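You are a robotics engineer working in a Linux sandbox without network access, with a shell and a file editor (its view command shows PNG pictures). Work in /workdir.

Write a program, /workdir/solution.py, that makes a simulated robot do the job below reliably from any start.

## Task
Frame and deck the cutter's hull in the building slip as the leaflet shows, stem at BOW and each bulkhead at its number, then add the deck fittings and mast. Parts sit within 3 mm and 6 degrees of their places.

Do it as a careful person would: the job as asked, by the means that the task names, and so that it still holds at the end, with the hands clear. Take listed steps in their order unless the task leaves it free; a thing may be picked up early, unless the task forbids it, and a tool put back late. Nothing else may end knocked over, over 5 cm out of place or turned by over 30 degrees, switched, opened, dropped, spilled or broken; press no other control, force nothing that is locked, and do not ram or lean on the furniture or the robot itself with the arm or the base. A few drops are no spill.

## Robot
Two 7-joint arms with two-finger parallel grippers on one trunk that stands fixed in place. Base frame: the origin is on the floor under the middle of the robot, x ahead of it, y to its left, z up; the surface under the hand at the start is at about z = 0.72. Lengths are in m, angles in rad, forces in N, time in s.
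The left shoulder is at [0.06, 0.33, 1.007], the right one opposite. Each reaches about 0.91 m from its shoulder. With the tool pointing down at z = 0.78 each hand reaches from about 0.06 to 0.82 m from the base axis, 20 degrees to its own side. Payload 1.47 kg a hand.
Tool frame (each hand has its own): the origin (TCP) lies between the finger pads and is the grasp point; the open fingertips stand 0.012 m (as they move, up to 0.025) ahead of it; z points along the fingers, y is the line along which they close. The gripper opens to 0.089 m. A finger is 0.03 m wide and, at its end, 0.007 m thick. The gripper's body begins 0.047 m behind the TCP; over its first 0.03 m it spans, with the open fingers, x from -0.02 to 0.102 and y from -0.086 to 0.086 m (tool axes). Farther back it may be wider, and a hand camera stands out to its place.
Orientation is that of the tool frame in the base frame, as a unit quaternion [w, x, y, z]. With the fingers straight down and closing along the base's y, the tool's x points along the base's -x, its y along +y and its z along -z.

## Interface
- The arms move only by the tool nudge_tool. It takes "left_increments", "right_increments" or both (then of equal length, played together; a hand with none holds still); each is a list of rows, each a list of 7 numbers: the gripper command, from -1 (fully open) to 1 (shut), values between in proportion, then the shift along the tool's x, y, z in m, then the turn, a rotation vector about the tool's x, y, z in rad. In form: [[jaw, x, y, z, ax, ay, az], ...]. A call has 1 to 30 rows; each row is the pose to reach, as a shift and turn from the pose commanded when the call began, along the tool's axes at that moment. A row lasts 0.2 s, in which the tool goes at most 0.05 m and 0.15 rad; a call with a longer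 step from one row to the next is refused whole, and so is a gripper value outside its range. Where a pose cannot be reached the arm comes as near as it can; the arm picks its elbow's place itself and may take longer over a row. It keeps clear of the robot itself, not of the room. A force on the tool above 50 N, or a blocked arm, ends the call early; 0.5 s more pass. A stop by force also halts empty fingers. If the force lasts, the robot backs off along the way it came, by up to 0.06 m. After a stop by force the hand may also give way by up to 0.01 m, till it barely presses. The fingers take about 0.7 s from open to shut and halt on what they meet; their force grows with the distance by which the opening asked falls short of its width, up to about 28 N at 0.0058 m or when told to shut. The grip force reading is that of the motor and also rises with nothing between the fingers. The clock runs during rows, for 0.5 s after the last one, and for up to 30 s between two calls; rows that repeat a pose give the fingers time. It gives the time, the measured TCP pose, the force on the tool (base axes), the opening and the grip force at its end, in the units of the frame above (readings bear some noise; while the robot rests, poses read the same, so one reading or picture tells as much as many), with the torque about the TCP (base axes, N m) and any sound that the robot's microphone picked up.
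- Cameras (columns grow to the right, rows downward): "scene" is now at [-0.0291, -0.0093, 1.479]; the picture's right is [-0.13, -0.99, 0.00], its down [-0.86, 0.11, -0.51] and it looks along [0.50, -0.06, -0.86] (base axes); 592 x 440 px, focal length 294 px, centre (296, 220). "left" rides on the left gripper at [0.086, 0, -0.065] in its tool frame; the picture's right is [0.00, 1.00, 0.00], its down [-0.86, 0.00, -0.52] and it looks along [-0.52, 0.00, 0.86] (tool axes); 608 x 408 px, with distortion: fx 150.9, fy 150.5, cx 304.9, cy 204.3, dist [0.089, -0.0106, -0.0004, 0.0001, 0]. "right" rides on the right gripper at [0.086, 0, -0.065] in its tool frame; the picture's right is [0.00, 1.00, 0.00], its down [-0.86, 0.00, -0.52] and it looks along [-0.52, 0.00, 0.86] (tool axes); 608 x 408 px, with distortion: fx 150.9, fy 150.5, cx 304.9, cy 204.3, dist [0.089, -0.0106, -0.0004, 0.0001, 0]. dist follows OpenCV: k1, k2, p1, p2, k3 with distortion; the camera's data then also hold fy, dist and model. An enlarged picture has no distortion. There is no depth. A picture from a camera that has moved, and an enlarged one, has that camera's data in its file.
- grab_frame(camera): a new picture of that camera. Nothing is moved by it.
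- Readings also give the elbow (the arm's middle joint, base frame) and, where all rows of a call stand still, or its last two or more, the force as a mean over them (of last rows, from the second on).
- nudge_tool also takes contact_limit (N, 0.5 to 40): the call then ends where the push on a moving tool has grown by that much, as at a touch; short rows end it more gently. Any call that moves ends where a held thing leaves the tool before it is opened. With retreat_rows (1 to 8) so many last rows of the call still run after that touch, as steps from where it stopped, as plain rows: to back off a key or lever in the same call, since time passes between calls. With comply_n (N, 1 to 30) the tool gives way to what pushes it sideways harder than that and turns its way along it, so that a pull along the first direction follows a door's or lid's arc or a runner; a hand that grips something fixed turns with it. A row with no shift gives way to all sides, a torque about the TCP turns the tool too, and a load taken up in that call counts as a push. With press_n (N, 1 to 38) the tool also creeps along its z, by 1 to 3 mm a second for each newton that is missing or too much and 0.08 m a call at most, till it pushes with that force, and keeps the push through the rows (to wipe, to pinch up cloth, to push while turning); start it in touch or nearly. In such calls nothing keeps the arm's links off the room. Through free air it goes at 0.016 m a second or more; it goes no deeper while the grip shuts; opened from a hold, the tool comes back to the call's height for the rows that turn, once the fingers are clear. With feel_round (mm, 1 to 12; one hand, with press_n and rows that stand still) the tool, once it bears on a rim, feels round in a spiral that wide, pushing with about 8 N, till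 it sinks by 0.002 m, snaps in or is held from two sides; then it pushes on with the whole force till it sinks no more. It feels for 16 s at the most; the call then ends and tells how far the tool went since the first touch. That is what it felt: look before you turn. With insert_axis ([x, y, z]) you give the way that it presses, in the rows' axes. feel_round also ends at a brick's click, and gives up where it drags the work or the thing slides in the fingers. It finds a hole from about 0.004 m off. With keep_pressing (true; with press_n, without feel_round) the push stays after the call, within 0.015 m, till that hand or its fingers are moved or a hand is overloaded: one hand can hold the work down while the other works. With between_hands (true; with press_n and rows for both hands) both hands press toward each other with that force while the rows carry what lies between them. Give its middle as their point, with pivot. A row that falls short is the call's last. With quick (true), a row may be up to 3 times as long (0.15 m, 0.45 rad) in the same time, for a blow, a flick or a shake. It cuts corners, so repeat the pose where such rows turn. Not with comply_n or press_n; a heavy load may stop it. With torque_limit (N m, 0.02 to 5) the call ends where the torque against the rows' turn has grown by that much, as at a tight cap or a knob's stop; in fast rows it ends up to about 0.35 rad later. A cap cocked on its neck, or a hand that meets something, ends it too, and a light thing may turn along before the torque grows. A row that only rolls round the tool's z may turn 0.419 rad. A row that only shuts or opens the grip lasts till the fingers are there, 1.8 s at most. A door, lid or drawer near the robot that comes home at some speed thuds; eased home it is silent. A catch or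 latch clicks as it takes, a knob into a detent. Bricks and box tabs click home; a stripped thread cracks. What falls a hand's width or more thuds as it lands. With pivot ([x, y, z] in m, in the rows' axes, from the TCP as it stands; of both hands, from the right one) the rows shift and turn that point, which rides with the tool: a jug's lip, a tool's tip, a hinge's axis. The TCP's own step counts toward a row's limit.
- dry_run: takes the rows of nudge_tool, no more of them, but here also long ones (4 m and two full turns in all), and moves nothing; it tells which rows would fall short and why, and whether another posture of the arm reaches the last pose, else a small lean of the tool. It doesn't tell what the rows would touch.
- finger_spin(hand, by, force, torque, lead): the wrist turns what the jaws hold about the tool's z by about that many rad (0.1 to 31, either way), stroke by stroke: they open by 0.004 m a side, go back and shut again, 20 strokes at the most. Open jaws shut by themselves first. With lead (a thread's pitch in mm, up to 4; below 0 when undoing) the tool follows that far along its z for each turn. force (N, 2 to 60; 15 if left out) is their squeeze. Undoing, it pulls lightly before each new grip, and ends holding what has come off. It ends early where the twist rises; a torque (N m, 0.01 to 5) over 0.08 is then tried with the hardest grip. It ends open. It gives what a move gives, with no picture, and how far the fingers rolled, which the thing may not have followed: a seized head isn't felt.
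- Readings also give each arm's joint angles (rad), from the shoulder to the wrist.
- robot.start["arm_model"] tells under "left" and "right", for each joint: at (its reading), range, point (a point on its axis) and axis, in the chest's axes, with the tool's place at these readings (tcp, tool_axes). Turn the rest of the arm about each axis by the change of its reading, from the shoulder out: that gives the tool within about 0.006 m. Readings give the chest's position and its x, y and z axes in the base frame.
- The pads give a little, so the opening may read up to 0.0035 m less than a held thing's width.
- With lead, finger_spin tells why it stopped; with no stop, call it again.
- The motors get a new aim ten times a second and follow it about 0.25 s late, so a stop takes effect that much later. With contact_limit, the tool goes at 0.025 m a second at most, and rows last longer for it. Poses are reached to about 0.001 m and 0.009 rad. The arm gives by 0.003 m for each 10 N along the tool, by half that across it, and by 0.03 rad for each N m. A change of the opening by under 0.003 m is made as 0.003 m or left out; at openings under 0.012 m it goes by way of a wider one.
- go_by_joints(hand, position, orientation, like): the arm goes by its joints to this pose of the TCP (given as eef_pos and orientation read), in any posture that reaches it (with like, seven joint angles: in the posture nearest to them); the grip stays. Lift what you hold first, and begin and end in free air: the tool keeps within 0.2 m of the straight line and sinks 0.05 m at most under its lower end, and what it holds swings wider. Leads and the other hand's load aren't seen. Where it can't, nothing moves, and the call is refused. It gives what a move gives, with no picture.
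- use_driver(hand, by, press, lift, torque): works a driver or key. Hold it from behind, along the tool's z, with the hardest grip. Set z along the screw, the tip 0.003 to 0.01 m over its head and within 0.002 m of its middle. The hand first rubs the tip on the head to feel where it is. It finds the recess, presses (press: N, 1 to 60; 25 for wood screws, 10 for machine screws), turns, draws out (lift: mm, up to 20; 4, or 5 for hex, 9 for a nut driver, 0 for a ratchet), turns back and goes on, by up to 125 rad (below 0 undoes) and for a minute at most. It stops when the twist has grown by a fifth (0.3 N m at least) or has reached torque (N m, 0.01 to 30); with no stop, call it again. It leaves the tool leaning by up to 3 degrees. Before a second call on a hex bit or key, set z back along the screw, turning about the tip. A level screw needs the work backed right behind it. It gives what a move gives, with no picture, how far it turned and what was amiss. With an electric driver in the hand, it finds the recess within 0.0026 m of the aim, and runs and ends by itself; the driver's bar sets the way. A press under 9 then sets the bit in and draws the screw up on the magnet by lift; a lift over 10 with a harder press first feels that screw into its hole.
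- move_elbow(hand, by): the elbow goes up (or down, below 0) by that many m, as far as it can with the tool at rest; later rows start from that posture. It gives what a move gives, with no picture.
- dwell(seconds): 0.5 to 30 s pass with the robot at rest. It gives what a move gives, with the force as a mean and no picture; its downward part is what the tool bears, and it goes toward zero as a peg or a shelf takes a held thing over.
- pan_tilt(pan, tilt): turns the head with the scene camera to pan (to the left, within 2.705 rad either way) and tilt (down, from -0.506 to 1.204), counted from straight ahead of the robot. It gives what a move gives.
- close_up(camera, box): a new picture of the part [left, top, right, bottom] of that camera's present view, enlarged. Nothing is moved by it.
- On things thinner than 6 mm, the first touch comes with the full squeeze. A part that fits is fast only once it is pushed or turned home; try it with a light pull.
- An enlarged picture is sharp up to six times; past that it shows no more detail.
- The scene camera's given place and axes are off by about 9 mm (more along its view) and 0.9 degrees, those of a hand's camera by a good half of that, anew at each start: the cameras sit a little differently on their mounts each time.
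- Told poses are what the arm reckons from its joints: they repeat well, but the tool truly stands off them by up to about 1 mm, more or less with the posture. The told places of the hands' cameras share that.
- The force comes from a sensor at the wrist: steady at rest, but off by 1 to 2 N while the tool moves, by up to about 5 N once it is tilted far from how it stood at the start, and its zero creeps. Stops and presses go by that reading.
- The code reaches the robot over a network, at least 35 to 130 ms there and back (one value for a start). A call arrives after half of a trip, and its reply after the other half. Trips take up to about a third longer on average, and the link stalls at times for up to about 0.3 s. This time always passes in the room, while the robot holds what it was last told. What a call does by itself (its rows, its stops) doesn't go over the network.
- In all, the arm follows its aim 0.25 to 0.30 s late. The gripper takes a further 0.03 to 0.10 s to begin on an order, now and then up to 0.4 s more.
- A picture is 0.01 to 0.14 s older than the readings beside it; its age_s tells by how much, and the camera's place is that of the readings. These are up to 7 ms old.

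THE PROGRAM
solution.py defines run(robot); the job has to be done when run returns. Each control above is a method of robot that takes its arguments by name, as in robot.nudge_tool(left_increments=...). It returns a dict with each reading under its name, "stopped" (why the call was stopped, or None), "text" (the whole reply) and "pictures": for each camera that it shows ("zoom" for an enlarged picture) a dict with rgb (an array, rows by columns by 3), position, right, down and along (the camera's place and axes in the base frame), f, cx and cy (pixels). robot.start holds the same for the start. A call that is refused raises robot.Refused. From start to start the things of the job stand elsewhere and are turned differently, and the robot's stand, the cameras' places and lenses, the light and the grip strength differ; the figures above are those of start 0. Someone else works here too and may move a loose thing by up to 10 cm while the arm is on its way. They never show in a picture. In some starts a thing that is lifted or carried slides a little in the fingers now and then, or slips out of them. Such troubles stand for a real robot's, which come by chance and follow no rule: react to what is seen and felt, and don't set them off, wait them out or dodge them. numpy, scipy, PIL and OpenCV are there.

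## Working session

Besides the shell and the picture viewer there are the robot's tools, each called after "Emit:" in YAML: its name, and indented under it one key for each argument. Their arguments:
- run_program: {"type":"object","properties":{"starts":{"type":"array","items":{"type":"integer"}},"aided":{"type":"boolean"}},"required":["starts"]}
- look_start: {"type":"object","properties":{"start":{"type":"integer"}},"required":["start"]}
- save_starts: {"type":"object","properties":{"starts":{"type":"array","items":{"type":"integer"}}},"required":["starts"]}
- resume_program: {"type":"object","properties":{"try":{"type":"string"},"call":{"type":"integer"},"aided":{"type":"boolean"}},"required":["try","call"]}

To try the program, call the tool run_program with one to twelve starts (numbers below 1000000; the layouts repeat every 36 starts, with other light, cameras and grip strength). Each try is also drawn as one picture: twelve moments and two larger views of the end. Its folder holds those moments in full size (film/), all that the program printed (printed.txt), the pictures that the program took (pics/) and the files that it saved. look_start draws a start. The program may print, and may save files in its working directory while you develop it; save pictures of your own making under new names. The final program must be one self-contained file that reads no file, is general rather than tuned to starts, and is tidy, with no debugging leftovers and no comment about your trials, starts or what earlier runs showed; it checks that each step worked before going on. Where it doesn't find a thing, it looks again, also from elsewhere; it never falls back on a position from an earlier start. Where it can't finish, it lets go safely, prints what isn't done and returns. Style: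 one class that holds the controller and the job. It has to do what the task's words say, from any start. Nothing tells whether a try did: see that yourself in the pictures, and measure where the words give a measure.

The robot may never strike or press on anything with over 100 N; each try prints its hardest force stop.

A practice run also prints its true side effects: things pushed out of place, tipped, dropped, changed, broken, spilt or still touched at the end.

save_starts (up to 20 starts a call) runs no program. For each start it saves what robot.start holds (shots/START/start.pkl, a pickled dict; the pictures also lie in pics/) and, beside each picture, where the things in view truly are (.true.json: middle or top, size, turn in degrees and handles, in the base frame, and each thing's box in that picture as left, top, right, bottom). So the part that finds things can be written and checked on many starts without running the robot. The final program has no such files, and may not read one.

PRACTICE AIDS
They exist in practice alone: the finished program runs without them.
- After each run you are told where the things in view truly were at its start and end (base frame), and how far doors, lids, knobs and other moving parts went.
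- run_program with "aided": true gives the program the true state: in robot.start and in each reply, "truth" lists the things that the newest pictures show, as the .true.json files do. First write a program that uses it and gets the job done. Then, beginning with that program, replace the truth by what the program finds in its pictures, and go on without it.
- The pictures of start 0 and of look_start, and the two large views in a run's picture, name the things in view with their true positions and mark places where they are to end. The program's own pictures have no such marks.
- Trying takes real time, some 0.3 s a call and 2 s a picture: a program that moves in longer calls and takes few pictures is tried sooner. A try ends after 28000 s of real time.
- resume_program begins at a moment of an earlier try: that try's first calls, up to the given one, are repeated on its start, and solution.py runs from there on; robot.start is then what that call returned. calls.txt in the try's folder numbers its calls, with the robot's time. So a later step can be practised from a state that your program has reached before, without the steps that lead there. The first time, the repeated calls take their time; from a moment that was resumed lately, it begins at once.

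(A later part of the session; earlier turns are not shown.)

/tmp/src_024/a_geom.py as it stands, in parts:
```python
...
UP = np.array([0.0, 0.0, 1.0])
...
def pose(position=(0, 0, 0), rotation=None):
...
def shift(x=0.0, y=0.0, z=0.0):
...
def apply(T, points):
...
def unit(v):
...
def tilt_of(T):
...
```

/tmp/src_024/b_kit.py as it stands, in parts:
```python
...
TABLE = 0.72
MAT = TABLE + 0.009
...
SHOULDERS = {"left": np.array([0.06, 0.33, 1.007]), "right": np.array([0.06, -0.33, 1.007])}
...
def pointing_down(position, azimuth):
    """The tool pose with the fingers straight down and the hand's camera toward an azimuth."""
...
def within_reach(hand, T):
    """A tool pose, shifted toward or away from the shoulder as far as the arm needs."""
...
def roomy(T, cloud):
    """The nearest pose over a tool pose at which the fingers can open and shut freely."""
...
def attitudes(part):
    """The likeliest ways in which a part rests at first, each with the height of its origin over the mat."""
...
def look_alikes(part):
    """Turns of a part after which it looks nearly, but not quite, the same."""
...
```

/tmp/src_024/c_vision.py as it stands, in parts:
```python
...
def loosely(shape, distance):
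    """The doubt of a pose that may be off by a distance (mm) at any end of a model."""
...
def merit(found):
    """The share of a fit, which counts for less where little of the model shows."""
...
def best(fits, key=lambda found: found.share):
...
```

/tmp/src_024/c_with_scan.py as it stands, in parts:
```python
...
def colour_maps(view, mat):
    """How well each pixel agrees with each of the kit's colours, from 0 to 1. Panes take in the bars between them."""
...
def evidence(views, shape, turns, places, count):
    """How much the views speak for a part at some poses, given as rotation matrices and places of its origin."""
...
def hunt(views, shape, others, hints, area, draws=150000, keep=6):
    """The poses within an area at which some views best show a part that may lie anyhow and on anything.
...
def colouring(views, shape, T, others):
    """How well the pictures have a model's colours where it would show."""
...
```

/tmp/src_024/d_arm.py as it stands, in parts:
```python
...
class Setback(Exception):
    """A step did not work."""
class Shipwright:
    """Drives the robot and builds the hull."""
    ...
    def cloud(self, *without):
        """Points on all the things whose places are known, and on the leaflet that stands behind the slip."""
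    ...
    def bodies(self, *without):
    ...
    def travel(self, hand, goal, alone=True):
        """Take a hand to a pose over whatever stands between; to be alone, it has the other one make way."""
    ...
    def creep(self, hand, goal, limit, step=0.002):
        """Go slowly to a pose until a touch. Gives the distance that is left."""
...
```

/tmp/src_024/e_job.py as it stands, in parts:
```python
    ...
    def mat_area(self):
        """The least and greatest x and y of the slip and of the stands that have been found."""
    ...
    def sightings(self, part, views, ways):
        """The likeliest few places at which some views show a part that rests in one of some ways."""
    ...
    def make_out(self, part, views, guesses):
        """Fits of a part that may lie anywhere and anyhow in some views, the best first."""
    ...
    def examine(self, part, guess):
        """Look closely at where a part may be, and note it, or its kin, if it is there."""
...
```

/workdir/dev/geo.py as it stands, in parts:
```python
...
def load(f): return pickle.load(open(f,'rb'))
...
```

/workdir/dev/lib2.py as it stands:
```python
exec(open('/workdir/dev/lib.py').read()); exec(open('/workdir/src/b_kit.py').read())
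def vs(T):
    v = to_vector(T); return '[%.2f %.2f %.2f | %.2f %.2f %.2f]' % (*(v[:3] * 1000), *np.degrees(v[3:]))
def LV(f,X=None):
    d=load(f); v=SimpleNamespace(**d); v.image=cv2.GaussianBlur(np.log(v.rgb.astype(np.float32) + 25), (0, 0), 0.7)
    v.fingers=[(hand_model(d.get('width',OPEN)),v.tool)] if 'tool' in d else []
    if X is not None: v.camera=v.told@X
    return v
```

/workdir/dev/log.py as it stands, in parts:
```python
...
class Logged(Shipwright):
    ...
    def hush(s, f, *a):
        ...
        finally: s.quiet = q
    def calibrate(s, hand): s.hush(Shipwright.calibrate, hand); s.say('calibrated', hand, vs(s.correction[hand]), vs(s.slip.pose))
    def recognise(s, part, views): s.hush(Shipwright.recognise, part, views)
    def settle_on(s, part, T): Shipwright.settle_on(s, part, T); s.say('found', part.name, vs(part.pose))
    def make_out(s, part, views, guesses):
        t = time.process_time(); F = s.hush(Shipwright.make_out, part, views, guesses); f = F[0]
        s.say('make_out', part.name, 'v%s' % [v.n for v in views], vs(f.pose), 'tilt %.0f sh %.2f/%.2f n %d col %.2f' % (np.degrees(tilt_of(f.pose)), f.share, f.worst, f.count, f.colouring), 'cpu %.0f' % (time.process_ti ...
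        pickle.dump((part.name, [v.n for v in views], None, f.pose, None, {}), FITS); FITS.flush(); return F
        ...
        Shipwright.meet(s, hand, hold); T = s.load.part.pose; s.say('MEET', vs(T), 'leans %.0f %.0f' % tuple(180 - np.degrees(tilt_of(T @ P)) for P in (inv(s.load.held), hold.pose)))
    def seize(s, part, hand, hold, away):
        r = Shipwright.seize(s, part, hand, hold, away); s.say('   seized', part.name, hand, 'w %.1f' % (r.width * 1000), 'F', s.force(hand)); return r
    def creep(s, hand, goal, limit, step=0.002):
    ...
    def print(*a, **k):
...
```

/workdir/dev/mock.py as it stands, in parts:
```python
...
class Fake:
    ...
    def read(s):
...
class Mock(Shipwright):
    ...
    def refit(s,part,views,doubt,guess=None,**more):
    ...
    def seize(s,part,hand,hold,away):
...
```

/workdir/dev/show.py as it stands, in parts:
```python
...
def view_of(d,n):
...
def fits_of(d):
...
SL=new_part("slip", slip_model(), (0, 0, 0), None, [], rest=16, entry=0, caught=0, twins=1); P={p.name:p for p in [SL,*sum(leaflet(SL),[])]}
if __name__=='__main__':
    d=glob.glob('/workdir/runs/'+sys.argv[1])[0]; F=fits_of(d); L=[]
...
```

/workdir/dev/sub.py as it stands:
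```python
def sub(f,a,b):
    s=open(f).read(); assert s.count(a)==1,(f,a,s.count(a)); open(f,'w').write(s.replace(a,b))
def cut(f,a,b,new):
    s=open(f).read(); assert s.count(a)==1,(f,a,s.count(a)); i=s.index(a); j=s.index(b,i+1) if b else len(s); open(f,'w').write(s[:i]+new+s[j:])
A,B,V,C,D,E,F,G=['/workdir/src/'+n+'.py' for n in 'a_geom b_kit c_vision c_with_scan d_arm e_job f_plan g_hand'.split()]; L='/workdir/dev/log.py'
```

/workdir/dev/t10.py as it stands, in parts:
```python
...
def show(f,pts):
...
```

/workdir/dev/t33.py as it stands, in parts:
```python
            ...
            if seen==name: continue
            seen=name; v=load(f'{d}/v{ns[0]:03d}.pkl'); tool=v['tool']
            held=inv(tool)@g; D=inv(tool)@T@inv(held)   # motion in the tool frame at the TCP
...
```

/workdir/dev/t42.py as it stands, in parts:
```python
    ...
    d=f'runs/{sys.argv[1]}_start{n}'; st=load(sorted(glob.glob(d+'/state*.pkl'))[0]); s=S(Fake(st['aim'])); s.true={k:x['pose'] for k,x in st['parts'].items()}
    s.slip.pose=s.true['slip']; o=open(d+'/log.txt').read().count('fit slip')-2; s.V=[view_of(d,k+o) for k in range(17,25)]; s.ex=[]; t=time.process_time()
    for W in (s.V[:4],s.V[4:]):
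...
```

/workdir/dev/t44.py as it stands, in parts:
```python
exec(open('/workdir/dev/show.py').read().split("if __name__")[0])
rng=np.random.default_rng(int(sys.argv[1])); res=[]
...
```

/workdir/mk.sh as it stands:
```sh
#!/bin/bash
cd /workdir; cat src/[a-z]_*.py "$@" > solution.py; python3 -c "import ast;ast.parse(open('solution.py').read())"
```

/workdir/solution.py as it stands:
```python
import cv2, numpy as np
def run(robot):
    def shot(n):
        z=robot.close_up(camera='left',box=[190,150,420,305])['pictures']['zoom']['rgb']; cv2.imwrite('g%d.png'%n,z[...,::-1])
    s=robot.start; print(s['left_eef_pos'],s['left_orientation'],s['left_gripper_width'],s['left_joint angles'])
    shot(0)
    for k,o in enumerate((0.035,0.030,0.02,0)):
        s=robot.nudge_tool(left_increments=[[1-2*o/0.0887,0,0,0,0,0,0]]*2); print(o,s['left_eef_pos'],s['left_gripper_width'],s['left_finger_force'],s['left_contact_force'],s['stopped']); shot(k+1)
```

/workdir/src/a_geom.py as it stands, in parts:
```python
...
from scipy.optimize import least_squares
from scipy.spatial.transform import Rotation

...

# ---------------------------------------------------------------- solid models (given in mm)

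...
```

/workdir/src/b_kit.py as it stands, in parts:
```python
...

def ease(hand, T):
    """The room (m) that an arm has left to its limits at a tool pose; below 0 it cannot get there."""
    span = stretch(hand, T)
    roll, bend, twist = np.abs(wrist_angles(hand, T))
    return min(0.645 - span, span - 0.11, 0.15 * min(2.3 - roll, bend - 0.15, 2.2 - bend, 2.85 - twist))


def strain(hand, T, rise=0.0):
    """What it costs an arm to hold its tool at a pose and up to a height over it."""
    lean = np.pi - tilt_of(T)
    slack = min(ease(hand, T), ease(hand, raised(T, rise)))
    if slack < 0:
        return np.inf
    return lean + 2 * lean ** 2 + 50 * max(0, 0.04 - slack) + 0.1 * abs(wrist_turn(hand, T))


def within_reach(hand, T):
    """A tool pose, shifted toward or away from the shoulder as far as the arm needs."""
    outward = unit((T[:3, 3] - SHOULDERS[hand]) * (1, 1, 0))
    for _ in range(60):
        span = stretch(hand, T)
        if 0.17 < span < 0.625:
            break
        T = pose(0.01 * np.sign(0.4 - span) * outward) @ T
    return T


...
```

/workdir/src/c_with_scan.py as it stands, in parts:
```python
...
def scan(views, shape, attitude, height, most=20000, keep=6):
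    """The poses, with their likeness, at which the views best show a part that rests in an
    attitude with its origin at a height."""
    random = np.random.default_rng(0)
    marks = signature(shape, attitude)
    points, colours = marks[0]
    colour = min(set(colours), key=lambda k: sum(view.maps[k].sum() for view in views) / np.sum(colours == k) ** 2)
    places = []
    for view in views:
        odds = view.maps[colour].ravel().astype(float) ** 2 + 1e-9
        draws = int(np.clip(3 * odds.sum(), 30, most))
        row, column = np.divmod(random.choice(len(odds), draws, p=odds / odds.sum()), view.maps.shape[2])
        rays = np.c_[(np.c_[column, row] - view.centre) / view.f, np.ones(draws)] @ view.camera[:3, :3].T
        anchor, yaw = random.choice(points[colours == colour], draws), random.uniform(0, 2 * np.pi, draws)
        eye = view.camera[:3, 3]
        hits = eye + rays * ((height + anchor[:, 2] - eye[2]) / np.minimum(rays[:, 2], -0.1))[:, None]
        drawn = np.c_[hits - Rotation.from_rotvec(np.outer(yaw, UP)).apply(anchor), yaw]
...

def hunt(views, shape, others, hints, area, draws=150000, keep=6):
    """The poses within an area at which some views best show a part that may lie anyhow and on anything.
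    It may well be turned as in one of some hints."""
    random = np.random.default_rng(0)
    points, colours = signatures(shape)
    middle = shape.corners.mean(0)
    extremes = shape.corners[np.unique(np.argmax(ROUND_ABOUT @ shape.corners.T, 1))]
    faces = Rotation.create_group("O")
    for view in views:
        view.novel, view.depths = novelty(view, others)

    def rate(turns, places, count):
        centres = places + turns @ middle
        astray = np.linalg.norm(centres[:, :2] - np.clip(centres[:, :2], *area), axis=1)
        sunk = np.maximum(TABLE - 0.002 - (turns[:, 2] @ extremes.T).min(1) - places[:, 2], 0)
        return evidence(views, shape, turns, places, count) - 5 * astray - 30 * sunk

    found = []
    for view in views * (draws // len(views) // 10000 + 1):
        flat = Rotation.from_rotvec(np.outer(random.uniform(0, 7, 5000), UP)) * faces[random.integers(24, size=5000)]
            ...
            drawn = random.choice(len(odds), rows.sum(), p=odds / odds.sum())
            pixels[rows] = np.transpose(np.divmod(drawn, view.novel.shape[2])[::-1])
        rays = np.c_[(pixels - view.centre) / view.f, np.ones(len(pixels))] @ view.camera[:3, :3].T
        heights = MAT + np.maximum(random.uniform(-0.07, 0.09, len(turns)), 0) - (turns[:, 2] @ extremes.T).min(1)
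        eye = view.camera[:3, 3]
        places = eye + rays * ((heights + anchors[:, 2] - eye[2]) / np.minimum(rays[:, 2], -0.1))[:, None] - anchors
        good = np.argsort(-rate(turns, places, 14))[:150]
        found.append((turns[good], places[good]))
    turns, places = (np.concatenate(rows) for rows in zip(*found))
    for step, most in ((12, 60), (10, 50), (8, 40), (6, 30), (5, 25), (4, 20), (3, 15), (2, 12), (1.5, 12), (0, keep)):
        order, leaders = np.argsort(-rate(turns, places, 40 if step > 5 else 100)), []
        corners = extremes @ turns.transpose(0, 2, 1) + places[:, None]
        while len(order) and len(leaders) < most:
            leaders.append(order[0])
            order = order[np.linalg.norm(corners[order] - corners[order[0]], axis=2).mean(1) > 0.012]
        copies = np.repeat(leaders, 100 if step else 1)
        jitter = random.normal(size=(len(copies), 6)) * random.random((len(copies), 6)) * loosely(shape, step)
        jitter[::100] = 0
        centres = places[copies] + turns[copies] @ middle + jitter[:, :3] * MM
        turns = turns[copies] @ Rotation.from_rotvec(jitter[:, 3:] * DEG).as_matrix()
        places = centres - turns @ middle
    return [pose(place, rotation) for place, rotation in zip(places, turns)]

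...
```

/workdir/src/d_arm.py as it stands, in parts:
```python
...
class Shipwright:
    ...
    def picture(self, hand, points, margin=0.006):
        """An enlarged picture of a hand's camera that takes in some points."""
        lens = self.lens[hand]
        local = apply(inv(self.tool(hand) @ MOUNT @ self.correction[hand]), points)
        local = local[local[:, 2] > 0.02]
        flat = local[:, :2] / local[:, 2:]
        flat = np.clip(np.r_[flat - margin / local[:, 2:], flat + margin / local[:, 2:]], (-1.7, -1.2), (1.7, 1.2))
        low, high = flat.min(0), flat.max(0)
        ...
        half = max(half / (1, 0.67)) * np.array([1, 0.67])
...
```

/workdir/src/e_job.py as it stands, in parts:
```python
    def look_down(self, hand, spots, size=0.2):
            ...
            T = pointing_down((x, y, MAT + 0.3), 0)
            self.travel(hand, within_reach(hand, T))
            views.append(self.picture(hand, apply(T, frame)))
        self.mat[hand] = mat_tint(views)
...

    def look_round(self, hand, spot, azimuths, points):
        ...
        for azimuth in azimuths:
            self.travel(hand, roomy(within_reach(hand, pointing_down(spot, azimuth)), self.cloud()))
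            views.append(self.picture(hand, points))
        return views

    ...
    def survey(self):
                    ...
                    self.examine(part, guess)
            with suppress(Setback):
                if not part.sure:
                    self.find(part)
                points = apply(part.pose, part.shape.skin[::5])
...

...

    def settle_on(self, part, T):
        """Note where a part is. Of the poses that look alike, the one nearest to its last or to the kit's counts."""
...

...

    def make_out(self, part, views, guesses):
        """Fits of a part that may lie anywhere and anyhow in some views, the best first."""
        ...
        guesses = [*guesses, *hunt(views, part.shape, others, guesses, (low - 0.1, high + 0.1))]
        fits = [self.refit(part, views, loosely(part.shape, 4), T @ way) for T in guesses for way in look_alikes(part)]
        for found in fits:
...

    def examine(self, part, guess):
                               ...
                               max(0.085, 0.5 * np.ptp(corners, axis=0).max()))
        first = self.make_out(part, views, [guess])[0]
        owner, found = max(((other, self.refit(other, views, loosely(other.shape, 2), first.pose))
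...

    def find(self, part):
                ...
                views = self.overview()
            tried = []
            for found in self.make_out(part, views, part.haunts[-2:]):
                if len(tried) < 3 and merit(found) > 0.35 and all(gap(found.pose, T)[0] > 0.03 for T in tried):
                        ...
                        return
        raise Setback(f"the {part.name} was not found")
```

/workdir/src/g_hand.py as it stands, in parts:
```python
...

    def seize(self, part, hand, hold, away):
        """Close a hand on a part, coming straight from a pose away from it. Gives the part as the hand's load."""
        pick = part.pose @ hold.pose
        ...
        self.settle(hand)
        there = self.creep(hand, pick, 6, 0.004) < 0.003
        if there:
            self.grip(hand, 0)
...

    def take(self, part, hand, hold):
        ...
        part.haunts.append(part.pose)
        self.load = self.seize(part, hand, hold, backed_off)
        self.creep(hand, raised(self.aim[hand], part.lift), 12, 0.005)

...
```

Emit:
resume_program:
  try: "024_start9"
  call: 808
  aided: true

```text
start 9: the program ran to its end; ended at 1407 s after 9 calls; force stops 0; side effects: cutter aft deck is still touched; picture: runs/025_start9/film.png
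truly, at the start (base frame, m): false keel middle [0.548, -0.055, 0.77], turned -90.0 degrees; bulkhead middle [0.388, 0.295, 0.756], turned 0.0 degrees; bulkhead middle [0.524, 0.295, 0.756], turned 0.0 degrees; bulkhead middle [0.286, 0.295, 0.756], turned 0.0 degrees; bulkhead middle [0.456, 0.295, 0.756], turned 0.0 degrees; bulkhead middle [0.558, 0.295, 0.756], turned 0.0 degrees; bulkhead middle [0.354, 0.295, 0.756], turned 0.0 degrees; bulkhead middle [0.49, 0.295, 0.756], turned 0.0 degrees; bulkhead middle [0.32, 0.295, 0.756], turned 0.0 degrees; bulkhead middle [0.422, 0.295, 0.756], turned 0.0 degrees; transom middle [0.515, 0.193, 0.756], turned -90.0 degrees; deck stringer middle [0.358, 0.018, 0.742], turned -90.0 degrees; deck stringer middle [0.32, 0.018, 0.742], turned -90.0 degrees; aft deck middle [0.307, -0.253, 0.743], turned -90.0 degrees; fore deck middle [0.462, -0.412, 0.743], turned 0.0 degrees; skylight middle [0.266, 0.024, 0.74], turned 98.0 degrees
truly, at the end (base frame, m): false keel middle [0.45, -0.055, 0.786], turned -90.0 degrees; bulkhead middle [0.45, -0.202, 0.788], turned -90.0 degrees; bulkhead middle [0.45, -0.164, 0.788], turned -90.0 degrees; bulkhead middle [0.45, -0.126, 0.788], turned -90.0 degrees; bulkhead middle [0.45, -0.088, 0.788], turned -90.0 degrees; bulkhead middle [0.45, -0.049, 0.788], turned -90.0 degrees; bulkhead middle [0.45, -0.012, 0.788], turned -90.0 degrees; bulkhead middle [0.45, 0.026, 0.788], turned -90.0 degrees; bulkhead middle [0.45, 0.065, 0.788], turned -90.0 degrees; bulkhead middle [0.45, 0.102, 0.788], turned -90.0 degrees; transom middle [0.45, 0.128, 0.788], turned -90.0 degrees; deck stringer middle [0.43, -0.05, 0.81], turned -90.0 degrees; deck stringer middle [0.47, -0.05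, 0.81], turned -90.0 degrees; aft deck middle [0.29, -0.254, 0.748], turned -91.0 degrees; fore deck middle [0.462, -0.412, 0.743], turned 0.0 degrees; skylight middle [0.266, 0.024, 0.74], turned 98.0 degrees
[0.2742, -0.2825, 0.7684] [0.003, 0.708, -0.706, -0.001] 0.0407 [0.941, 0.892, 0.412, 1.372, -0.386, 0.955, -0.127]
0.035 [0.2743, -0.2826, 0.7686] 0.035 0.0 [-0.6, 0.7, 0.9] None
0.03 [0.2743, -0.2824, 0.7688] 0.03 0.0 [-0.3, 0.4, 1.8] None
0.02 [0.2743, -0.2826, 0.7682] 0.0201 0.2 [-0.6, 0.7, 1.3] None
0 [0.2741, -0.2827, 0.7692] 0.0 16.4 [-1.4, -0.1, 2.6] None
```

```bash
cd /workdir && python3 -c "
import cv2,numpy as np
cv2.imwrite('pics/m.png',np.hstack([cv2.imread('runs/025_start9/g%d.png'%k) for k in (0,1,3)]))"
```

```text
(no output)
```

View /workdir/pics/m.png

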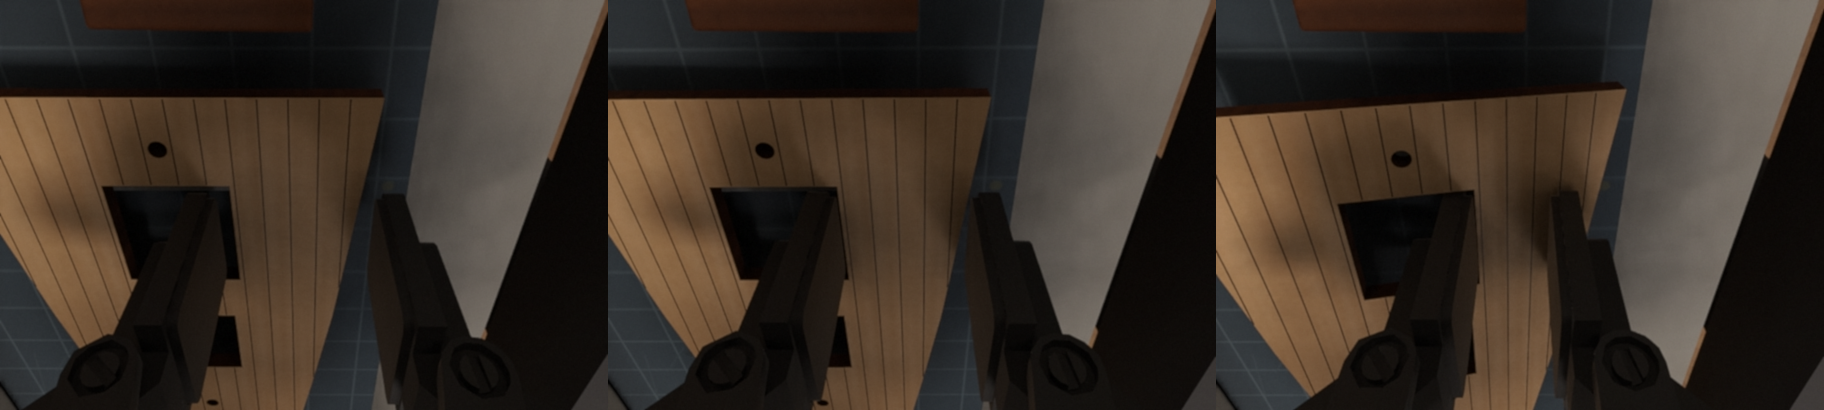

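```bash
cd /workdir && python3 - <<'E'
exec(open('/workdir/dev/show.py').read().split("if __name__")[0])
import re
for d in sorted(glob.glob('/workdir/runs/024_start*'),key=lambda s:int(s.split('start')[1])):
    F=fits_of(d); seen={}; 
    for name,ns,g,T,doubt,more in F:
        if len(ns)==2 and not more and name not in seen and P[name].racked and name!='slip' and g is not None and T[2,3]<MAT+P[name].rest+.01:
            seen[name]=(load(f'{d}/v{ns[0]:03d}.pkl')['hand'][0],(T[2,3]-MAT-P[name].rest)*1000)
    print(d[-7:],' '.join('%s%s%+.1f'%(k.replace('bulkhead ','b')[:2] if not 'bulk' in k else 'b'+k[-1],*v) for k,v in seen.items()))
    print('       ',*[l.split('calibrated')[1].strip().split(']')[0]+'] z'+l.split()[-5] for l in open(d+'/log.txt') if 'calibrated' in l])
E
```

```text
_start0 kel+0.7 b1r-0.8 b2l+0.1 b3r+0.1 b4r-0.8 b5l+0.2 b6l+0.2 b7l+0.3 b8l+0.2 b9l+0.6 trl+0.2 pol+0.2 stl+0.0 afr+1.1 for+0.9 mar+1.8
        right [-0.74 -0.38 11.44 | 0.21 0.09 0.20] z745.80 left [4.14 -1.79 -2.70 | 0.57 -0.06 -0.29] z745.27
_start3 ker+0.1 b1r+0.3 b2l-0.5 b3l-1.1 b4l-0.4 b5l-0.6 b6l-0.7 b7l-0.7 b8l-0.6 b9l-0.9 trl-0.8 pol-1.1 stl-0.5 afr+0.1 for-0.2 mar+0.1
        right [2.64 3.61 -3.94 | 0.34 -0.33 0.57] z744.76 left [0.44 0.41 -5.36 | 0.53 -0.26 -0.19] z744.47
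_start5 ker+0.6 b1r+0.3 b2r+0.4 b3r+0.5 b4r+0.5 b5r+0.5 b6r+0.2 b7r+0.5 b8r+0.7 b9r+0.3 trr+0.2 por+0.5 str+0.6 afr+0.6 for+0.9
        right [-1.07 3.63 -0.50 | -0.18 -0.06 -0.04] z744.96 left [-0.15 -0.10 -2.85 | -0.33 0.20 -0.38] z744.86
_start8 ker+0.5 b1r+0.1 b2r+0.4 b3r+0.2 b4r-0.2 b5l+0.9 b6l+0.9 b7l+0.3 b8l+0.3 b9l+0.7 trl+0.9 por-0.2 str-0.8 afr+0.0 for-0.1 mar-0.2
        right [1.17 2.73 -12.15 | 0.57 -0.20 -0.21] z744.56 left [-0.05 6.53 -1.58 | 0.23 -0.05 0.17] z745.59
_start9 ker+0.6 b1r+0.7 b2l+1.1 b3l+1.0 b4l+0.9 b5l+0.8 b6l+0.9 b7l+1.4 b8l+1.0 b9l+0.5 trl+0.8 pol+1.4 stl+1.4 afl+1.6 for+0.7 mar+0.7
        right [-3.46 -0.20 -2.91 | 0.28 0.06 0.28] z745.38 left [2.48 3.88 6.45 | -0.11 -0.43 -0.02] z745.87
start12 ker+0.3 b1r+0.2 b2l+0.0 b3r+0.3 b4l+0.3 b5l-0.2 b6l+0.1 b7l-0.0 b8l+0.2 b9l+0.3 trl-0.1 pol-0.2 stl-0.3 afr+0.3 for+0.4 mar+0.4
        right [-0.92 6.13 10.09 | -0.59 0.13 0.03] z744.72 left [1.61 -2.05 -7.06 | 0.30 0.25 -0.29] z744.62
start15 ker+0.0 b1r+0.2 b2l+0.5 b3r-0.4 b4l+0.4 b5l-0.2 b6r+1.3 b7l+0.1 b8l+0.2 b9l+0.3 trl-0.2 por+0.7 str+1.2 afr+1.1 for+1.2 mar+1.5
        right [-3.66 2.92 -2.29 | 0.23 -0.17 -0.01] z745.19 left [-0.45 -3.46 0.45 | 0.32 0.23 0.01] z744.91
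start23 ker-0.2 b1r-1.1 b2l-0.1 b3r+0.6 b4l+0.0 b5l-0.4 b6l-0.1 b7l+0.1 b8l-0.1 b9l-0.3 trl-0.3 pol-0.1 str+0.4 afr+0.4 for-0.1 mar+0.0
        right [7.20 -3.63 -6.64 | 0.12 0.00 -0.19] z744.72 left [2.67 -2.48 -8.00 | 0.16 -0.24 0.43] z744.48
start26 ker+0.5 b1r+0.1 b2l+0.4 b3r+0.4 b4l+0.5 b5l-0.3 b6l+0.3 b7l-0.1 b8l+0.0 b9l+0.3 trl-0.0 pol+0.4 stl+0.8 afr+0.6 for+0.7 mar+0.8
        right [-0.64 1.97 -7.64 | 0.46 0.37 0.19] z745.01 left [-1.92 1.87 -3.13 | 0.35 0.29 0.00] z744.57
start29 ker-0.2 b1r-0.2 b2r+0.1 b3r-1.0 b4r-0.5 b5r+0.0 b6r+0.1 b7r-0.2 b8r-0.0 b9r-0.2 trr+0.3 por-0.6 str-0.1 afr+0.1 for-0.2 mar-0.6
        right [-0.69 2.90 10.25 | 0.37 0.02 -0.19] z744.57 left [3.25 -1.27 3.36 | 0.24 0.20 -0.35] z744.13
start32 ker+1.4 b1r+1.5 b2l+0.0 b3r+1.5 b4l+0.2 b5l-0.0 b6l+0.1 b7l-0.5 b8l-0.1 b9l-0.1 trl+0.0 pol-0.3 stl-0.5 afr+1.4 for+1.5 mar+0.9
        right [0.94 -4.43 3.09 | -0.33 0.37 0.07] z745.06 left [-1.66 -0.07 -3.23 | 0.58 -0.10 -0.18] z744.52
start35 ker+0.3 b1r+0.3 b2l+0.0 b3l+0.3 b4l+0.2 b5l+0.5 b6l+0.3 b7l+0.3 b8l+0.4 b9l+0.4 trl+0.4 pol-0.3 stl+0.6 afl+0.3 for-0.1
        right [-0.23 -4.10 -8.32 | -0.07 -0.70 0.35] z744.87 left [1.66 -2.11 -4.92 | -0.26 0.11 0.59] z745.20
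```

```bash
cd /workdir && cat > /tmp/p.py <<'E'
exec(open('/workdir/dev/sub.py').read())
# deeper picks
sub(G,'''    def seize(self, part, hand, hold, away):
        """Close a hand on a part, coming straight from a pose away from it. Gives the part as the hand's load."""''',
'''    def seize(self, part, hand, hold, away, beyond=0.0):
        """Close a hand on a part, coming straight from a pose away from it and going a little beyond
        the hold. Gives the part as the hand's load."""''')
sub(G,"there = self.creep(hand, pick, 6, 0.004) < 0.003\n        if there:","there = self.creep(hand, away(pick, -beyond), 6, 0.004) < 0.003 + beyond\n        if there:")
sub(G,"self.seize(part, hand, hold, backed_off)","self.seize(part, hand, hold, backed_off, 0.0018)")
sub(L,"def seize(s, part, hand, hold, away):\n        r = Shipwright.seize(s, part, hand, hold, away)","def seize(s, part, hand, hold, *a):\n        r = Shipwright.seize(s, part, hand, hold, *a)")
# crossing
sub(B,'''def ease(hand, T):''','''def crossing(hand, T):
    """How much too near to the trunk a tool pose is for an arm that reaches across to it."""
    ahead, aside = (T[:3, 3] - SHOULDERS[hand])[:2]
    return max(0.0, -0.5 * aside * np.sign(SHOULDERS[hand][1]) - ahead)


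def ease(hand, T):''')
sub(B,"50 * max(0, 0.04 - slack) + 0.1","50 * max(0, 0.04 - slack) + 20 * crossing(hand, T) + 0.1")
sub(B,'''    outward = unit((T[:3, 3] - SHOULDERS[hand]) * (1, 1, 0))
''','''    T = shift(x=crossing(hand, T)) @ T
    outward = unit((T[:3, 3] - SHOULDERS[hand]) * (1, 1, 0))
''')
sub(B,'"""A tool pose, shifted toward or away from the shoulder as far as the arm needs."""','"""A tool pose, shifted as far as an arm needs to get there."""')
sub(E,'''            self.travel(hand, within_reach(hand, T))
''','''            with suppress(Setback):
                self.travel(hand, within_reach(hand, T))
''')
sub(E,'''            self.travel(hand, roomy(within_reach(hand, pointing_down(spot, azimuth)), self.cloud()))
''','''            with suppress(Setback):
                self.travel(hand, roomy(within_reach(hand, pointing_down(spot, azimuth)), self.cloud()))
''')
# hunt: support
sub(C,'''    faces = Rotation.create_group("O")
''','''    faces = Rotation.create_group("O")
    props = np.vstack([apply(T, other.skin[::400]) for other, T in others])
    props = props[props[:, 2] > MAT + 0.02]
    radius = np.linalg.norm(extremes - middle, axis=1).max() + 0.01
''')
sub(C,'''        sunk = np.maximum(TABLE - 0.002 - (turns[:, 2] @ extremes.T).min(1) - places[:, 2], 0)
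        return evidence(views, shape, turns, places, count) - 5 * astray - 30 * sunk
''','''        support = np.max((cdist(centres[:, :2], props[:, :2]) < radius) * props[:, 2], 1, initial=MAT + 0.02)
        lowest = places[:, 2] + (turns[:, 2] @ extremes.T).min(1)
        unfounded = np.abs(lowest - np.clip(lowest, TABLE - 0.002, support))
        return evidence(views, shape, turns, places, count) - 5 * astray - 30 * unfounded
''')
sub(A,"from scipy.spatial.transform","from scipy.spatial.distance import cdist\nfrom scipy.spatial.transform")
E
python3 /tmp/p.py && ./mk.sh && cat dev/t25.py | head -40; cat dev/lib2.py | head -20; sed -n 1,12p dev/mock.py | cut -c1-200
```

```text
exec(open('/workdir/dev/show.py').read().split("if __name__")[0])
# t25.py run part n n n : hunt on saved views
d=glob.glob('/workdir/runs/'+sys.argv[1])[0]; part=P[sys.argv[2]]; V=[view_of(d,n) for n in sys.argv[3:]]
for v in V: v.maps=colour_maps(v,v.mat)
others=[(P[k].shape,T) for k,T in V[0].poses.items() if T is not None and k!=part.name]
t=time.time(); signatures(part.shape); print('sig',time.time()-t); t=time.time()
H=hunt(V,part.shape,others,[],((0,-1),(1,1))); print('hunt',time.time()-t); R=[]
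for T in H:
    e=evidence(V,part.shape,T[None,:3,:3],T[None,:3,3],100)[0]
    for way in look_alikes(part):
        f=fit(V,part.shape,T@way,loosely(part.shape,4),others); c=colouring(V,part.shape,f.pose,others)
        e2=evidence(V,part.shape,f.pose[None,:3,:3],f.pose[None,:3,3],100)[0]
        print('%.2f'%e,vs(T),'->',vs(f.pose),'tilt %.0f'%np.degrees(tilt_of(f.pose)),'sh %.2f/%.2f n %d col %.2f ev %.2f'%(f.share,f.worst,f.count,c,e2)); R.append((merit(f)+.4*c,len(R),f.pose))
print('all',time.time()-t)
T=max(R)[2]; sheet([draw(v,[(part.shape,T)],others) for v in V[:3]]+[np.uint8(255*v.novel[[2,3,4]].transpose(1,2,0)) for v in V[:3]],'m',3)
exec(open('/workdir/dev/lib.py').read()); exec(open('/workdir/src/b_kit.py').read())
def vs(T):
    v = to_vector(T); return '[%.2f %.2f %.2f | %.2f %.2f %.2f]' % (*(v[:3] * 1000), *np.degrees(v[3:]))
def LV(f,X=None):
    d=load(f); v=SimpleNamespace(**d); v.image=cv2.GaussianBlur(np.log(v.rgb.astype(np.float32) + 25), (0, 0), 0.7)
    v.fingers=[(hand_model(d.get('width',OPEN)),v.tool)] if 'tool' in d else []
    if X is not None: v.camera=v.told@X
    return v
# kinematic mock: no pictures; checks logic, clearances and route choices
import sys,glob,pickle,time
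exec(''.join(open(f).read() for f in sorted(glob.glob('/workdir/src/[a-z]_*.py'))))
np.set_printoptions(suppress=True,linewidth=200,precision=4,legacy='1.25')
def vs(T):
    v = to_vector(T); return '[%.0f %.0f %.0f | %.0f %.0f %.0f]' % (*(v[:3] * 1000), *np.degrees(v[3:]))
class Fake:
    class Refused(Exception): pass
    def __init__(s,aim):
        s.T=dict(aim); s.w={h:OPEN for h in aim}; s.t=0; s.n=0; s.start=s.read(); s.owner=None
    def read(s):
        d=dict(time=s.t,stopped=None,text='every row is in reach')
```

```bash
cd /workdir && cat > /tmp/p.py <<'E'
exec(open('/workdir/dev/sub.py').read())
sub(D,"local = local[local[:, 2] > 0.02]\n","local = local[local[:, 2] > 0.02] if local[:, 2].max() > 0.02 else UP[None]\n")
E
python3 /tmp/p.py; cat dev/lib.py | head -5 | cut -c1-250; export OMP_NUM_THREADS=1; for a in "024_start5 skylight 34 35 36" "024_start35 skylight 34 35 36"; do python3 dev/t25.py $a | cut -c1-160 | awk 'NR>2 && NR%2==1' ; done
```

```text
import sys,glob,pickle,time
for f in ['src/a_geom.py','src/c_vision.py','src/c_with_scan.py']: exec(open('/workdir/'+f).read())
np.set_printoptions(suppress=True,linewidth=200,precision=4,legacy='1.25')
def load(f): return pickle.load(open(f,'rb'))
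def draw(view,items,others=(),scale=1):
0.51 [228.19 -44.72 741.33 | 69.54 -68.10 30.33] -> [228.57 -51.12 742.49 | 67.98 -74.41 30.49] tilt 99 sh 0.15/0.06 n 221 col 0.39 ev 0.23
0.47 [238.27 -40.67 766.41 | 95.89 -64.41 55.53] -> [238.16 -53.10 769.22 | 93.79 -58.26 47.04] tilt 106 sh 0.20/0.04 n 150 col 0.31 ev 0.13
0.44 [232.11 -38.94 751.04 | 90.27 -66.82 42.65] -> [226.65 -53.72 747.21 | 93.77 -68.17 31.35] tilt 114 sh 0.17/0.17 n 189 col 0.32 ev 0.32
0.44 [211.26 -44.24 742.11 | 42.89 117.71 -29.96] -> [217.94 -44.35 739.12 | 49.50 115.42 -36.20] tilt 122 sh 0.11/0.05 n 176 col 0.41 ev 0.31
0.44 [222.19 -39.76 741.74 | 105.50 -60.59 53.93] -> [222.47 -48.97 743.22 | 114.82 -61.40 51.83] tilt 122 sh 0.19/0.16 n 135 col 0.32 ev 0.31
0.42 [237.85 -51.33 752.32 | 31.29 -76.48 1.20] -> [235.64 -53.21 752.46 | 28.09 -88.94 -5.99] tilt 93 sh 0.10/0.05 n 220 col 0.55 ev 0.12
all 12.05113697052002
0.43 [187.58 97.34 761.93 | 8.39 -74.71 -0.82] -> [184.22 97.44 761.27 | -0.02 -49.43 4.68] tilt 49 sh 0.39/0.38 n 68 col 0.25 ev -0.01
0.43 [220.56 73.09 741.47 | 99.85 17.97 70.91] -> [219.03 82.93 733.45 | 96.54 4.09 57.04] tilt 91 sh 0.16/0.05 n 209 col 0.35 ev 0.11
0.42 [218.92 73.72 747.10 | -146.71 -47.35 -42.67] -> [227.85 67.38 747.10 | -128.89 -45.68 -32.80] tilt 133 sh 0.27/0.14 n 118 col 0.33 ev 0.07
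0.41 [230.96 55.89 745.18 | -89.28 125.61 91.26] -> [230.84 70.43 744.66 | 102.91 -107.32 -55.80] tilt 134 sh 0.26/0.27 n 158 col 0.36 ev -0.04
0.40 [216.27 69.35 742.31 | -15.26 91.25 -93.86] -> [224.28 76.81 743.10 | 0.45 62.68 -101.79] tilt 54 sh 0.16/0.13 n 246 col 0.29 ev 0.06
0.39 [225.21 79.15 733.50 | 55.87 33.92 -123.62] -> [236.36 84.31 734.28 | 61.11 24.56 -123.77] tilt 52 sh 0.12/0.05 n 205 col 0.36 ev 0.01
all 9.000963926315308
```

```bash
cd /workdir && cat > dev/t46.py <<'E'
exec(open('/workdir/dev/show.py').read().split("if __name__")[0])
# t46.py run part x y r n n n : hunt near a place
d=glob.glob('/workdir/runs/'+sys.argv[1])[0]; part=P[sys.argv[2]]; c=np.array(sys.argv[3:5],float)/1000; r=float(sys.argv[5])/1000; V=[view_of(d,n) for n in sys.argv[6:]]
for v in V: v.maps=colour_maps(v,v.mat)
others=[(P[k].shape,T) for k,T in V[0].poses.items() if T is not None and k!=part.name]
H=hunt(V,part.shape,others,[],(c-r,c+r)); R=[]
for T in H:
    e=evidence(V,part.shape,T[None,:3,:3],T[None,:3,3],100)[0]
    f=best([fit(V,part.shape,T@way,loosely(part.shape,4),others) for way in look_alikes(part)],merit); c=colouring(V,part.shape,f.pose,others)
    e2=evidence(V,part.shape,f.pose[None,:3,:3],f.pose[None,:3,3],100)[0]
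    print('%.2f'%e,'tilt %.0f'%np.degrees(tilt_of(T)),'->',vs(f.pose),'tilt %.0f'%np.degrees(tilt_of(f.pose)),'sh %.2f/%.2f n %d col %.2f ev %.2f'%(f.share,f.worst,f.count,c,e2))
E
export OMP_NUM_THREADS=1; python3 dev/t46.py 024_start5 skylight 235 -120 20 34 35 36; echo; python3 dev/t46.py 024_start35 skylight 235 148 20 34 35 36; grep "skylight v" runs/024_start*/log.txt | grep make_out | grep -vE "start3?5" | cut -d' ' -f1,5- | sed 's/runs.024_//; s/log.txt.//' | cut -c1-150
```

```text
0.51 tilt 48 -> [232.55 -120.11 731.42 | -31.53 -25.62 75.15] tilt 38 sh 0.95/0.91 n 798 col 0.60 ev 0.41
0.48 tilt 47 -> [232.55 -120.11 731.42 | 27.06 -33.31 -97.71] tilt 38 sh 0.95/0.91 n 798 col 0.60 ev 0.43
0.43 tilt 51 -> [232.55 -120.11 731.42 | 27.07 -33.30 -97.72] tilt 38 sh 0.95/0.91 n 798 col 0.60 ev 0.43
0.41 tilt 32 -> [232.55 -120.11 731.42 | -31.51 -25.63 75.15] tilt 38 sh 0.95/0.91 n 798 col 0.60 ev 0.41
0.36 tilt 50 -> [232.55 -120.12 731.42 | -31.56 -25.61 75.16] tilt 38 sh 0.95/0.91 n 798 col 0.60 ev 0.41
0.35 tilt 48 -> [230.84 -120.70 741.29 | 45.61 -20.54 -36.69] tilt 49 sh 0.26/0.18 n 820 col 0.35 ev 0.04

0.33 tilt 44 -> [232.92 147.85 730.57 | -24.28 -23.35 86.82] tilt 30 sh 0.90/0.78 n 885 col 0.42 ev 0.14
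0.26 tilt 42 -> [232.92 147.85 730.57 | 23.46 -24.37 -88.56] tilt 30 sh 0.90/0.77 n 886 col 0.42 ev 0.19
0.26 tilt 55 -> [239.77 153.21 740.30 | 55.21 -7.54 -115.08] tilt 46 sh 0.29/0.16 n 787 col 0.34 ev 0.10
0.24 tilt 46 -> [232.92 147.83 730.58 | -24.32 -23.30 86.85] tilt 30 sh 0.90/0.79 n 885 col 0.42 ev 0.14
0.22 tilt 10 -> [233.32 145.86 728.25 | -12.35 -0.02 -87.22] tilt 11 sh 0.34/0.24 n 854 col 0.32 ev 0.05
0.21 tilt 40 -> [229.50 155.56 733.11 | 30.09 -12.78 -4.48] tilt 33 sh 0.29/0.25 n 843 col 0.31 ev 0.08
start0/ make_out skylight v[34, 35, 36] [323.11 400.29 829.27 | 68.12 -77.03 67.73] tilt 95 sh 0.33/0.30 n 83 col 0.71 cpu 12
start0/ make_out skylight v[37, 38, 39] [229.79 38.90 730.76 | 41.10 6.86 -157.14] tilt 29 sh 0.93/0.80 n 827 col 0.50 cpu 10
start12/ make_out skylight v[34, 35, 36] [293.02 -58.69 734.01 | 0.06 0.13 -75.21] tilt 0 sh 0.97/0.96 n 870 col 0.65 cpu 12
start15/ make_out skylight v[34, 35, 36] [467.39 91.85 733.58 | 0.16 -0.04 75.18] tilt 0 sh 0.93/0.81 n 870 col 0.59 cpu 11
start23/ make_out skylight v[34, 35, 36] [414.50 -88.32 733.75 | 0.09 0.19 109.81] tilt 0 sh 0.93/0.81 n 834 col 0.57 cpu 15
start26/ make_out skylight v[34, 35, 36] [306.96 74.38 733.76 | 0.20 0.10 82.57] tilt 0 sh 0.97/0.96 n 856 col 0.44 cpu 10
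start29/ make_out skylight v[34, 35, 36] [332.33 -65.93 733.84 | 0.05 -0.02 21.01] tilt 0 sh 0.97/0.94 n 870 col 0.62 cpu 16
start3/ make_out skylight v[34, 35, 36] [381.61 -121.41 734.49 | -0.17 -0.12 -14.70] tilt 0 sh 0.95/0.93 n 891 col 0.53 cpu 16
start32/ make_out skylight v[34, 35, 36] [299.46 0.46 734.95 | -0.29 -0.30 157.05] tilt 0 sh 0.96/0.94 n 870 col 0.67 cpu 14
start8/ make_out skylight v[34, 35, 36] [280.54 132.21 731.15 | 3.79 -20.88 -20.38] tilt 21 sh 0.90/0.87 n 886 col 0.42 cpu 10
start9/ make_out skylight v[34, 35, 36] [266.28 24.08 733.91 | -0.14 0.05 97.72] tilt 0 sh 0.96/0.93 n 891 col 0.64 cpu 16
```

```bash
cd /workdir && cat > /tmp/p.py <<'E'
exec(open('/workdir/dev/sub.py').read())
sub(A,'''# ---------------------------------------------------------------- solid models''','''def distinct(poses, distance):
    """Those of some poses that are farther than a distance from all the ones before them."""
    kept = []
    for T in poses:
        if all(gap(T, other)[0] > distance for other in kept):
            kept.append(T)
    return kept


# ---------------------------------------------------------------- solid models''')
cut(E,"        places = []\n        for _, T in sorted(found","    def settle_on",'''        return distinct([T for _, T in sorted(found, key=lambda hit: -hit[0])], 0.025)[:6 if part.kind == "mast" else 4]

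''')
cut(E,"    def make_out(self","        fits = [self.refit(part, views, loosely(part.shape, 4)",'''    def make_out(self, part, views, guesses, middle, reach):
        """Fits of a part that may lie anyhow within a reach of a middle in some views, the best first."""
        others = self.bodies(part)
        guesses = [*guesses, *hunt(views, part.shape, others, guesses, middle[:2], reach)]
''')
sub(E,"first = self.make_out(part, views, [guess])[0]","first = self.make_out(part, views, [guess], corners.mean(0), 0.025)[0]")
cut(E,"            tried = []\n","        raise Setback(f\"the {part.name} was not found",'''            low, high = self.mat_area()
            fits = self.make_out(part, views, part.haunts[-2:], (low + high) / 2, (high - low) / 2 + 0.1)
            guesses = distinct([found.pose for found in fits if merit(found) > 0.3], 0.03)[:3]
            for guess in guesses + self.sightings(part, views, attitudes(part))[:2]:
                self.examine(part, guess)
                if part.sure:
                    return
''')
sub(C,"def hunt(views, shape, others, hints, area, draws=150000, keep=6):","def hunt(views, shape, others, hints, spot, reach, draws=150000, keep=6):")
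sub(C,'"""The poses within an area at which','"""The poses within a reach of a spot at which')
sub(C,"np.clip(centres[:, :2], *area)","np.clip(centres[:, :2], spot - reach, spot + reach)")
sub(C,".mean(1) > 0.012]",".mean(1) > apart]")
sub(C,"    turns, places = (np.concatenate(rows) for rows in zip(*found))\n","    turns, places = (np.concatenate(rows) for rows in zip(*found))\n    apart = np.clip(np.max(reach) / 10, 0.012, 0.03)\n")
sub(L,"def make_out(s, part, views, guesses):\n        t = time.process_time(); F = s.hush(Shipwright.make_out, part, views, guesses)","def make_out(s, part, views, *a):\n        t = time.process_time(); F = s.hush(Shipwright.make_out, part, views, *a)")
sub('/workdir/dev/t46.py',"[],(c-r,c+r))","[],c,r)")
E
python3 /tmp/p.py && ./mk.sh && export OMP_NUM_THREADS=1 && (python3 dev/t46.py 024_start5 skylight 400 -240 350 46 47 48 49 50 51 52 53 > /tmp/a.txt & python3 dev/t46.py 024_start35 skylight 400 -40 350 46 47 48 49 50 51 52 53 > /tmp/b.txt; wait; cat /tmp/a.txt; echo; cat /tmp/b.txt); sed -n 12,60p dev/mock.py | cut -c1-220
```

```text
0.50 tilt 73 -> [591.23 -529.38 767.91 | 74.93 -8.86 7.06] tilt 75 sh 0.23/0.20 n 368 col 0.27 ev 0.10
0.48 tilt 110 -> [583.73 -74.70 817.29 | -113.03 -11.11 -7.24] tilt 113 sh 0.17/0.16 n 285 col 0.39 ev 0.24
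0.47 tilt 81 -> [229.06 -257.40 751.20 | 1.50 -117.03 -119.58] tilt 88 sh 0.25/0.18 n 308 col 0.38 ev 0.21
0.45 tilt 69 -> [593.24 -417.67 753.29 | -11.43 102.66 139.60] tilt 73 sh 0.12/0.13 n 316 col 0.26 ev 0.05
0.45 tilt 97 -> [594.48 -321.10 769.63 | -30.06 124.84 108.43] tilt 99 sh 0.10/0.08 n 325 col 0.48 ev 0.17
0.44 tilt 85 -> [593.99 38.43 764.73 | 71.78 48.66 -50.37] tilt 83 sh 0.09/0.09 n 342 col 0.46 ev 0.30

0.58 tilt 74 -> [615.92 -105.84 766.02 | 62.21 54.66 73.97] tilt 76 sh 0.66/0.47 n 81 col 0.50 ev 0.38
0.58 tilt 73 -> [623.74 -81.74 742.23 | 58.20 54.51 79.77] tilt 72 sh 0.79/0.87 n 55 col 0.46 ev 0.18
0.46 tilt 63 -> [591.85 239.21 768.43 | -15.34 91.41 148.08] tilt 64 sh 0.13/0.10 n 309 col 0.29 ev 0.08
0.46 tilt 91 -> [590.29 235.20 757.10 | -94.58 2.11 -13.58] tilt 94 sh 0.14/0.15 n 337 col 0.30 ev 0.00
0.46 tilt 96 -> [232.06 253.49 768.12 | 95.43 16.86 -13.03] tilt 97 sh 0.16/0.19 n 287 col 0.40 ev 0.30
0.46 tilt 144 -> [630.21 -99.38 733.28 | -94.32 -106.77 24.69] tilt 140 sh 0.49/0.49 n 172 col 0.60 ev 0.17
        d=dict(time=s.t,stopped=None,text='every row is in reach')
        for h,T in s.T.items():
            x,y,z,w=Rotation.from_matrix(T[:3,:3]).as_quat()
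            d.update({h+'_eef_pos':T[:3,3].copy(),h+'_orientation':[w,x,y,z],h+'_gripper_width':s.w[h],h+'_contact_force':[0,0,0],h+'_joint angles':[0]*7})
        return d
    def grab_frame(s,camera): return dict(pictures={camera:None})
    def nudge_tool(s,**k):
        s.n+=1
        for h in SHOULDERS:
            rows=k.get(h+'_increments')
            if rows:
                assert 1<=len(rows)<=30
                T0=s.T[h]; last=T0
                for r in rows:
                    T=T0@from_vector(r[1:]); d,a=gap(last,T); assert d<=.0501 and a<=.1501,(d,a); last=T; s.T[h]=T
                    w=(1-r[0])/2*OPEN; s.w[h]=w if w>0 else s.owner.closing[h]
                    s.owner.audit(h)
                s.t+=.2*len(rows)+.5
        return s.read()
    def dry_run(s,**k): return s.read()
    def go_by_joints(s,hand,position,orientation,like):
        w,x,y,z=orientation; s.T[hand]=pose(position,Rotation.from_quat([x,y,z,w]).as_matrix()); return s.read()
class Mock(Shipwright):
    verbose=True
    def __init__(s,file):
        d=pickle.load(open(file,'rb')); r=Fake(d['aim']); Shipwright.__init__(s,r); r.owner=s; s.closing={}
        for p in [s.slip,*s.parts]: vars(p).update(d['parts'][p.name])
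        del d['parts']; vars(s).update(d); s.P={p.name:p for p in s.parts}; s.worst={}; s.cur=None; s._c=None
    def audit(s,h):
        r=s.robot; T=r.T[h]; w=r.w[h]
        fr=sys._getframe(); names=[]
        while fr: names.append(fr.f_code.co_name); fr=fr.f_back
        key='/'.join([n for n in names[::-1] if n in('park','take','hand_over','put','check','set_down','look_twice','seize','post_lookout','line_up','lower','release','travel','open_up','find','true_up','inspect')])
        c=s.cloud(s.cur) if s.cur else s.cloud()
        o=OTHER[h]; vals=dict(env=room(T,w,c),hands=room(T,w,apply(r.T[o],hand_points(r.w[o]))),ease=ease(h,T),floor=lowest_of_hand(T,w)-MAT+.003)
        if s.load and s.load.hand!=h and 'seize' not in key: vals['load']=room(T,w,apply(s.load.part.pose,s.load.part.shape.skin[::3]))
        if not s.load and s.cur and 'seize' not in key and 'release' not in key: vals['own']=room(T,w,apply(s.cur.pose,s.cur.shape.skin[::3]))
        for k,v in vals.items():
            if v<(.0025 if k!='ease' else .005) and v<s.worst.get((key,h,k),1): s.worst[key,h,k]=v
    def picture(s,hand,points,margin=.006):
        T=s.tool(hand); return SimpleNamespace(tool=T,camera=T@MOUNT)
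    def refit(s,part,views,doubt,guess=None,**more):
        return SimpleNamespace(pose=part.pose if guess is None else guess,share=.9,worst=.9,count=500,covariance=np.eye(6)*1e-8)
    def seize(s,part,hand,hold,away):
        s.closing[hand]=hold.width; return Shipwright.seize(s,part,hand,hold,away)
    def plan(s,part):
        t=time.process_time(); r=Shipwright.plan(s,part); grips,berth=r
        print('  PLAN',*[h+' '+vs(o.pose) for h,o in grips],'leans %.0f %.0f'%tuple(180-np.degrees(tilt_of(T@g[1].pose)) for T,g in((part.pose,grips[0]),(part.base.pose@berth,grips[-1]))),'cpu %.1f'%(time.process_time()-
    def meet(s, hand, hold):
```

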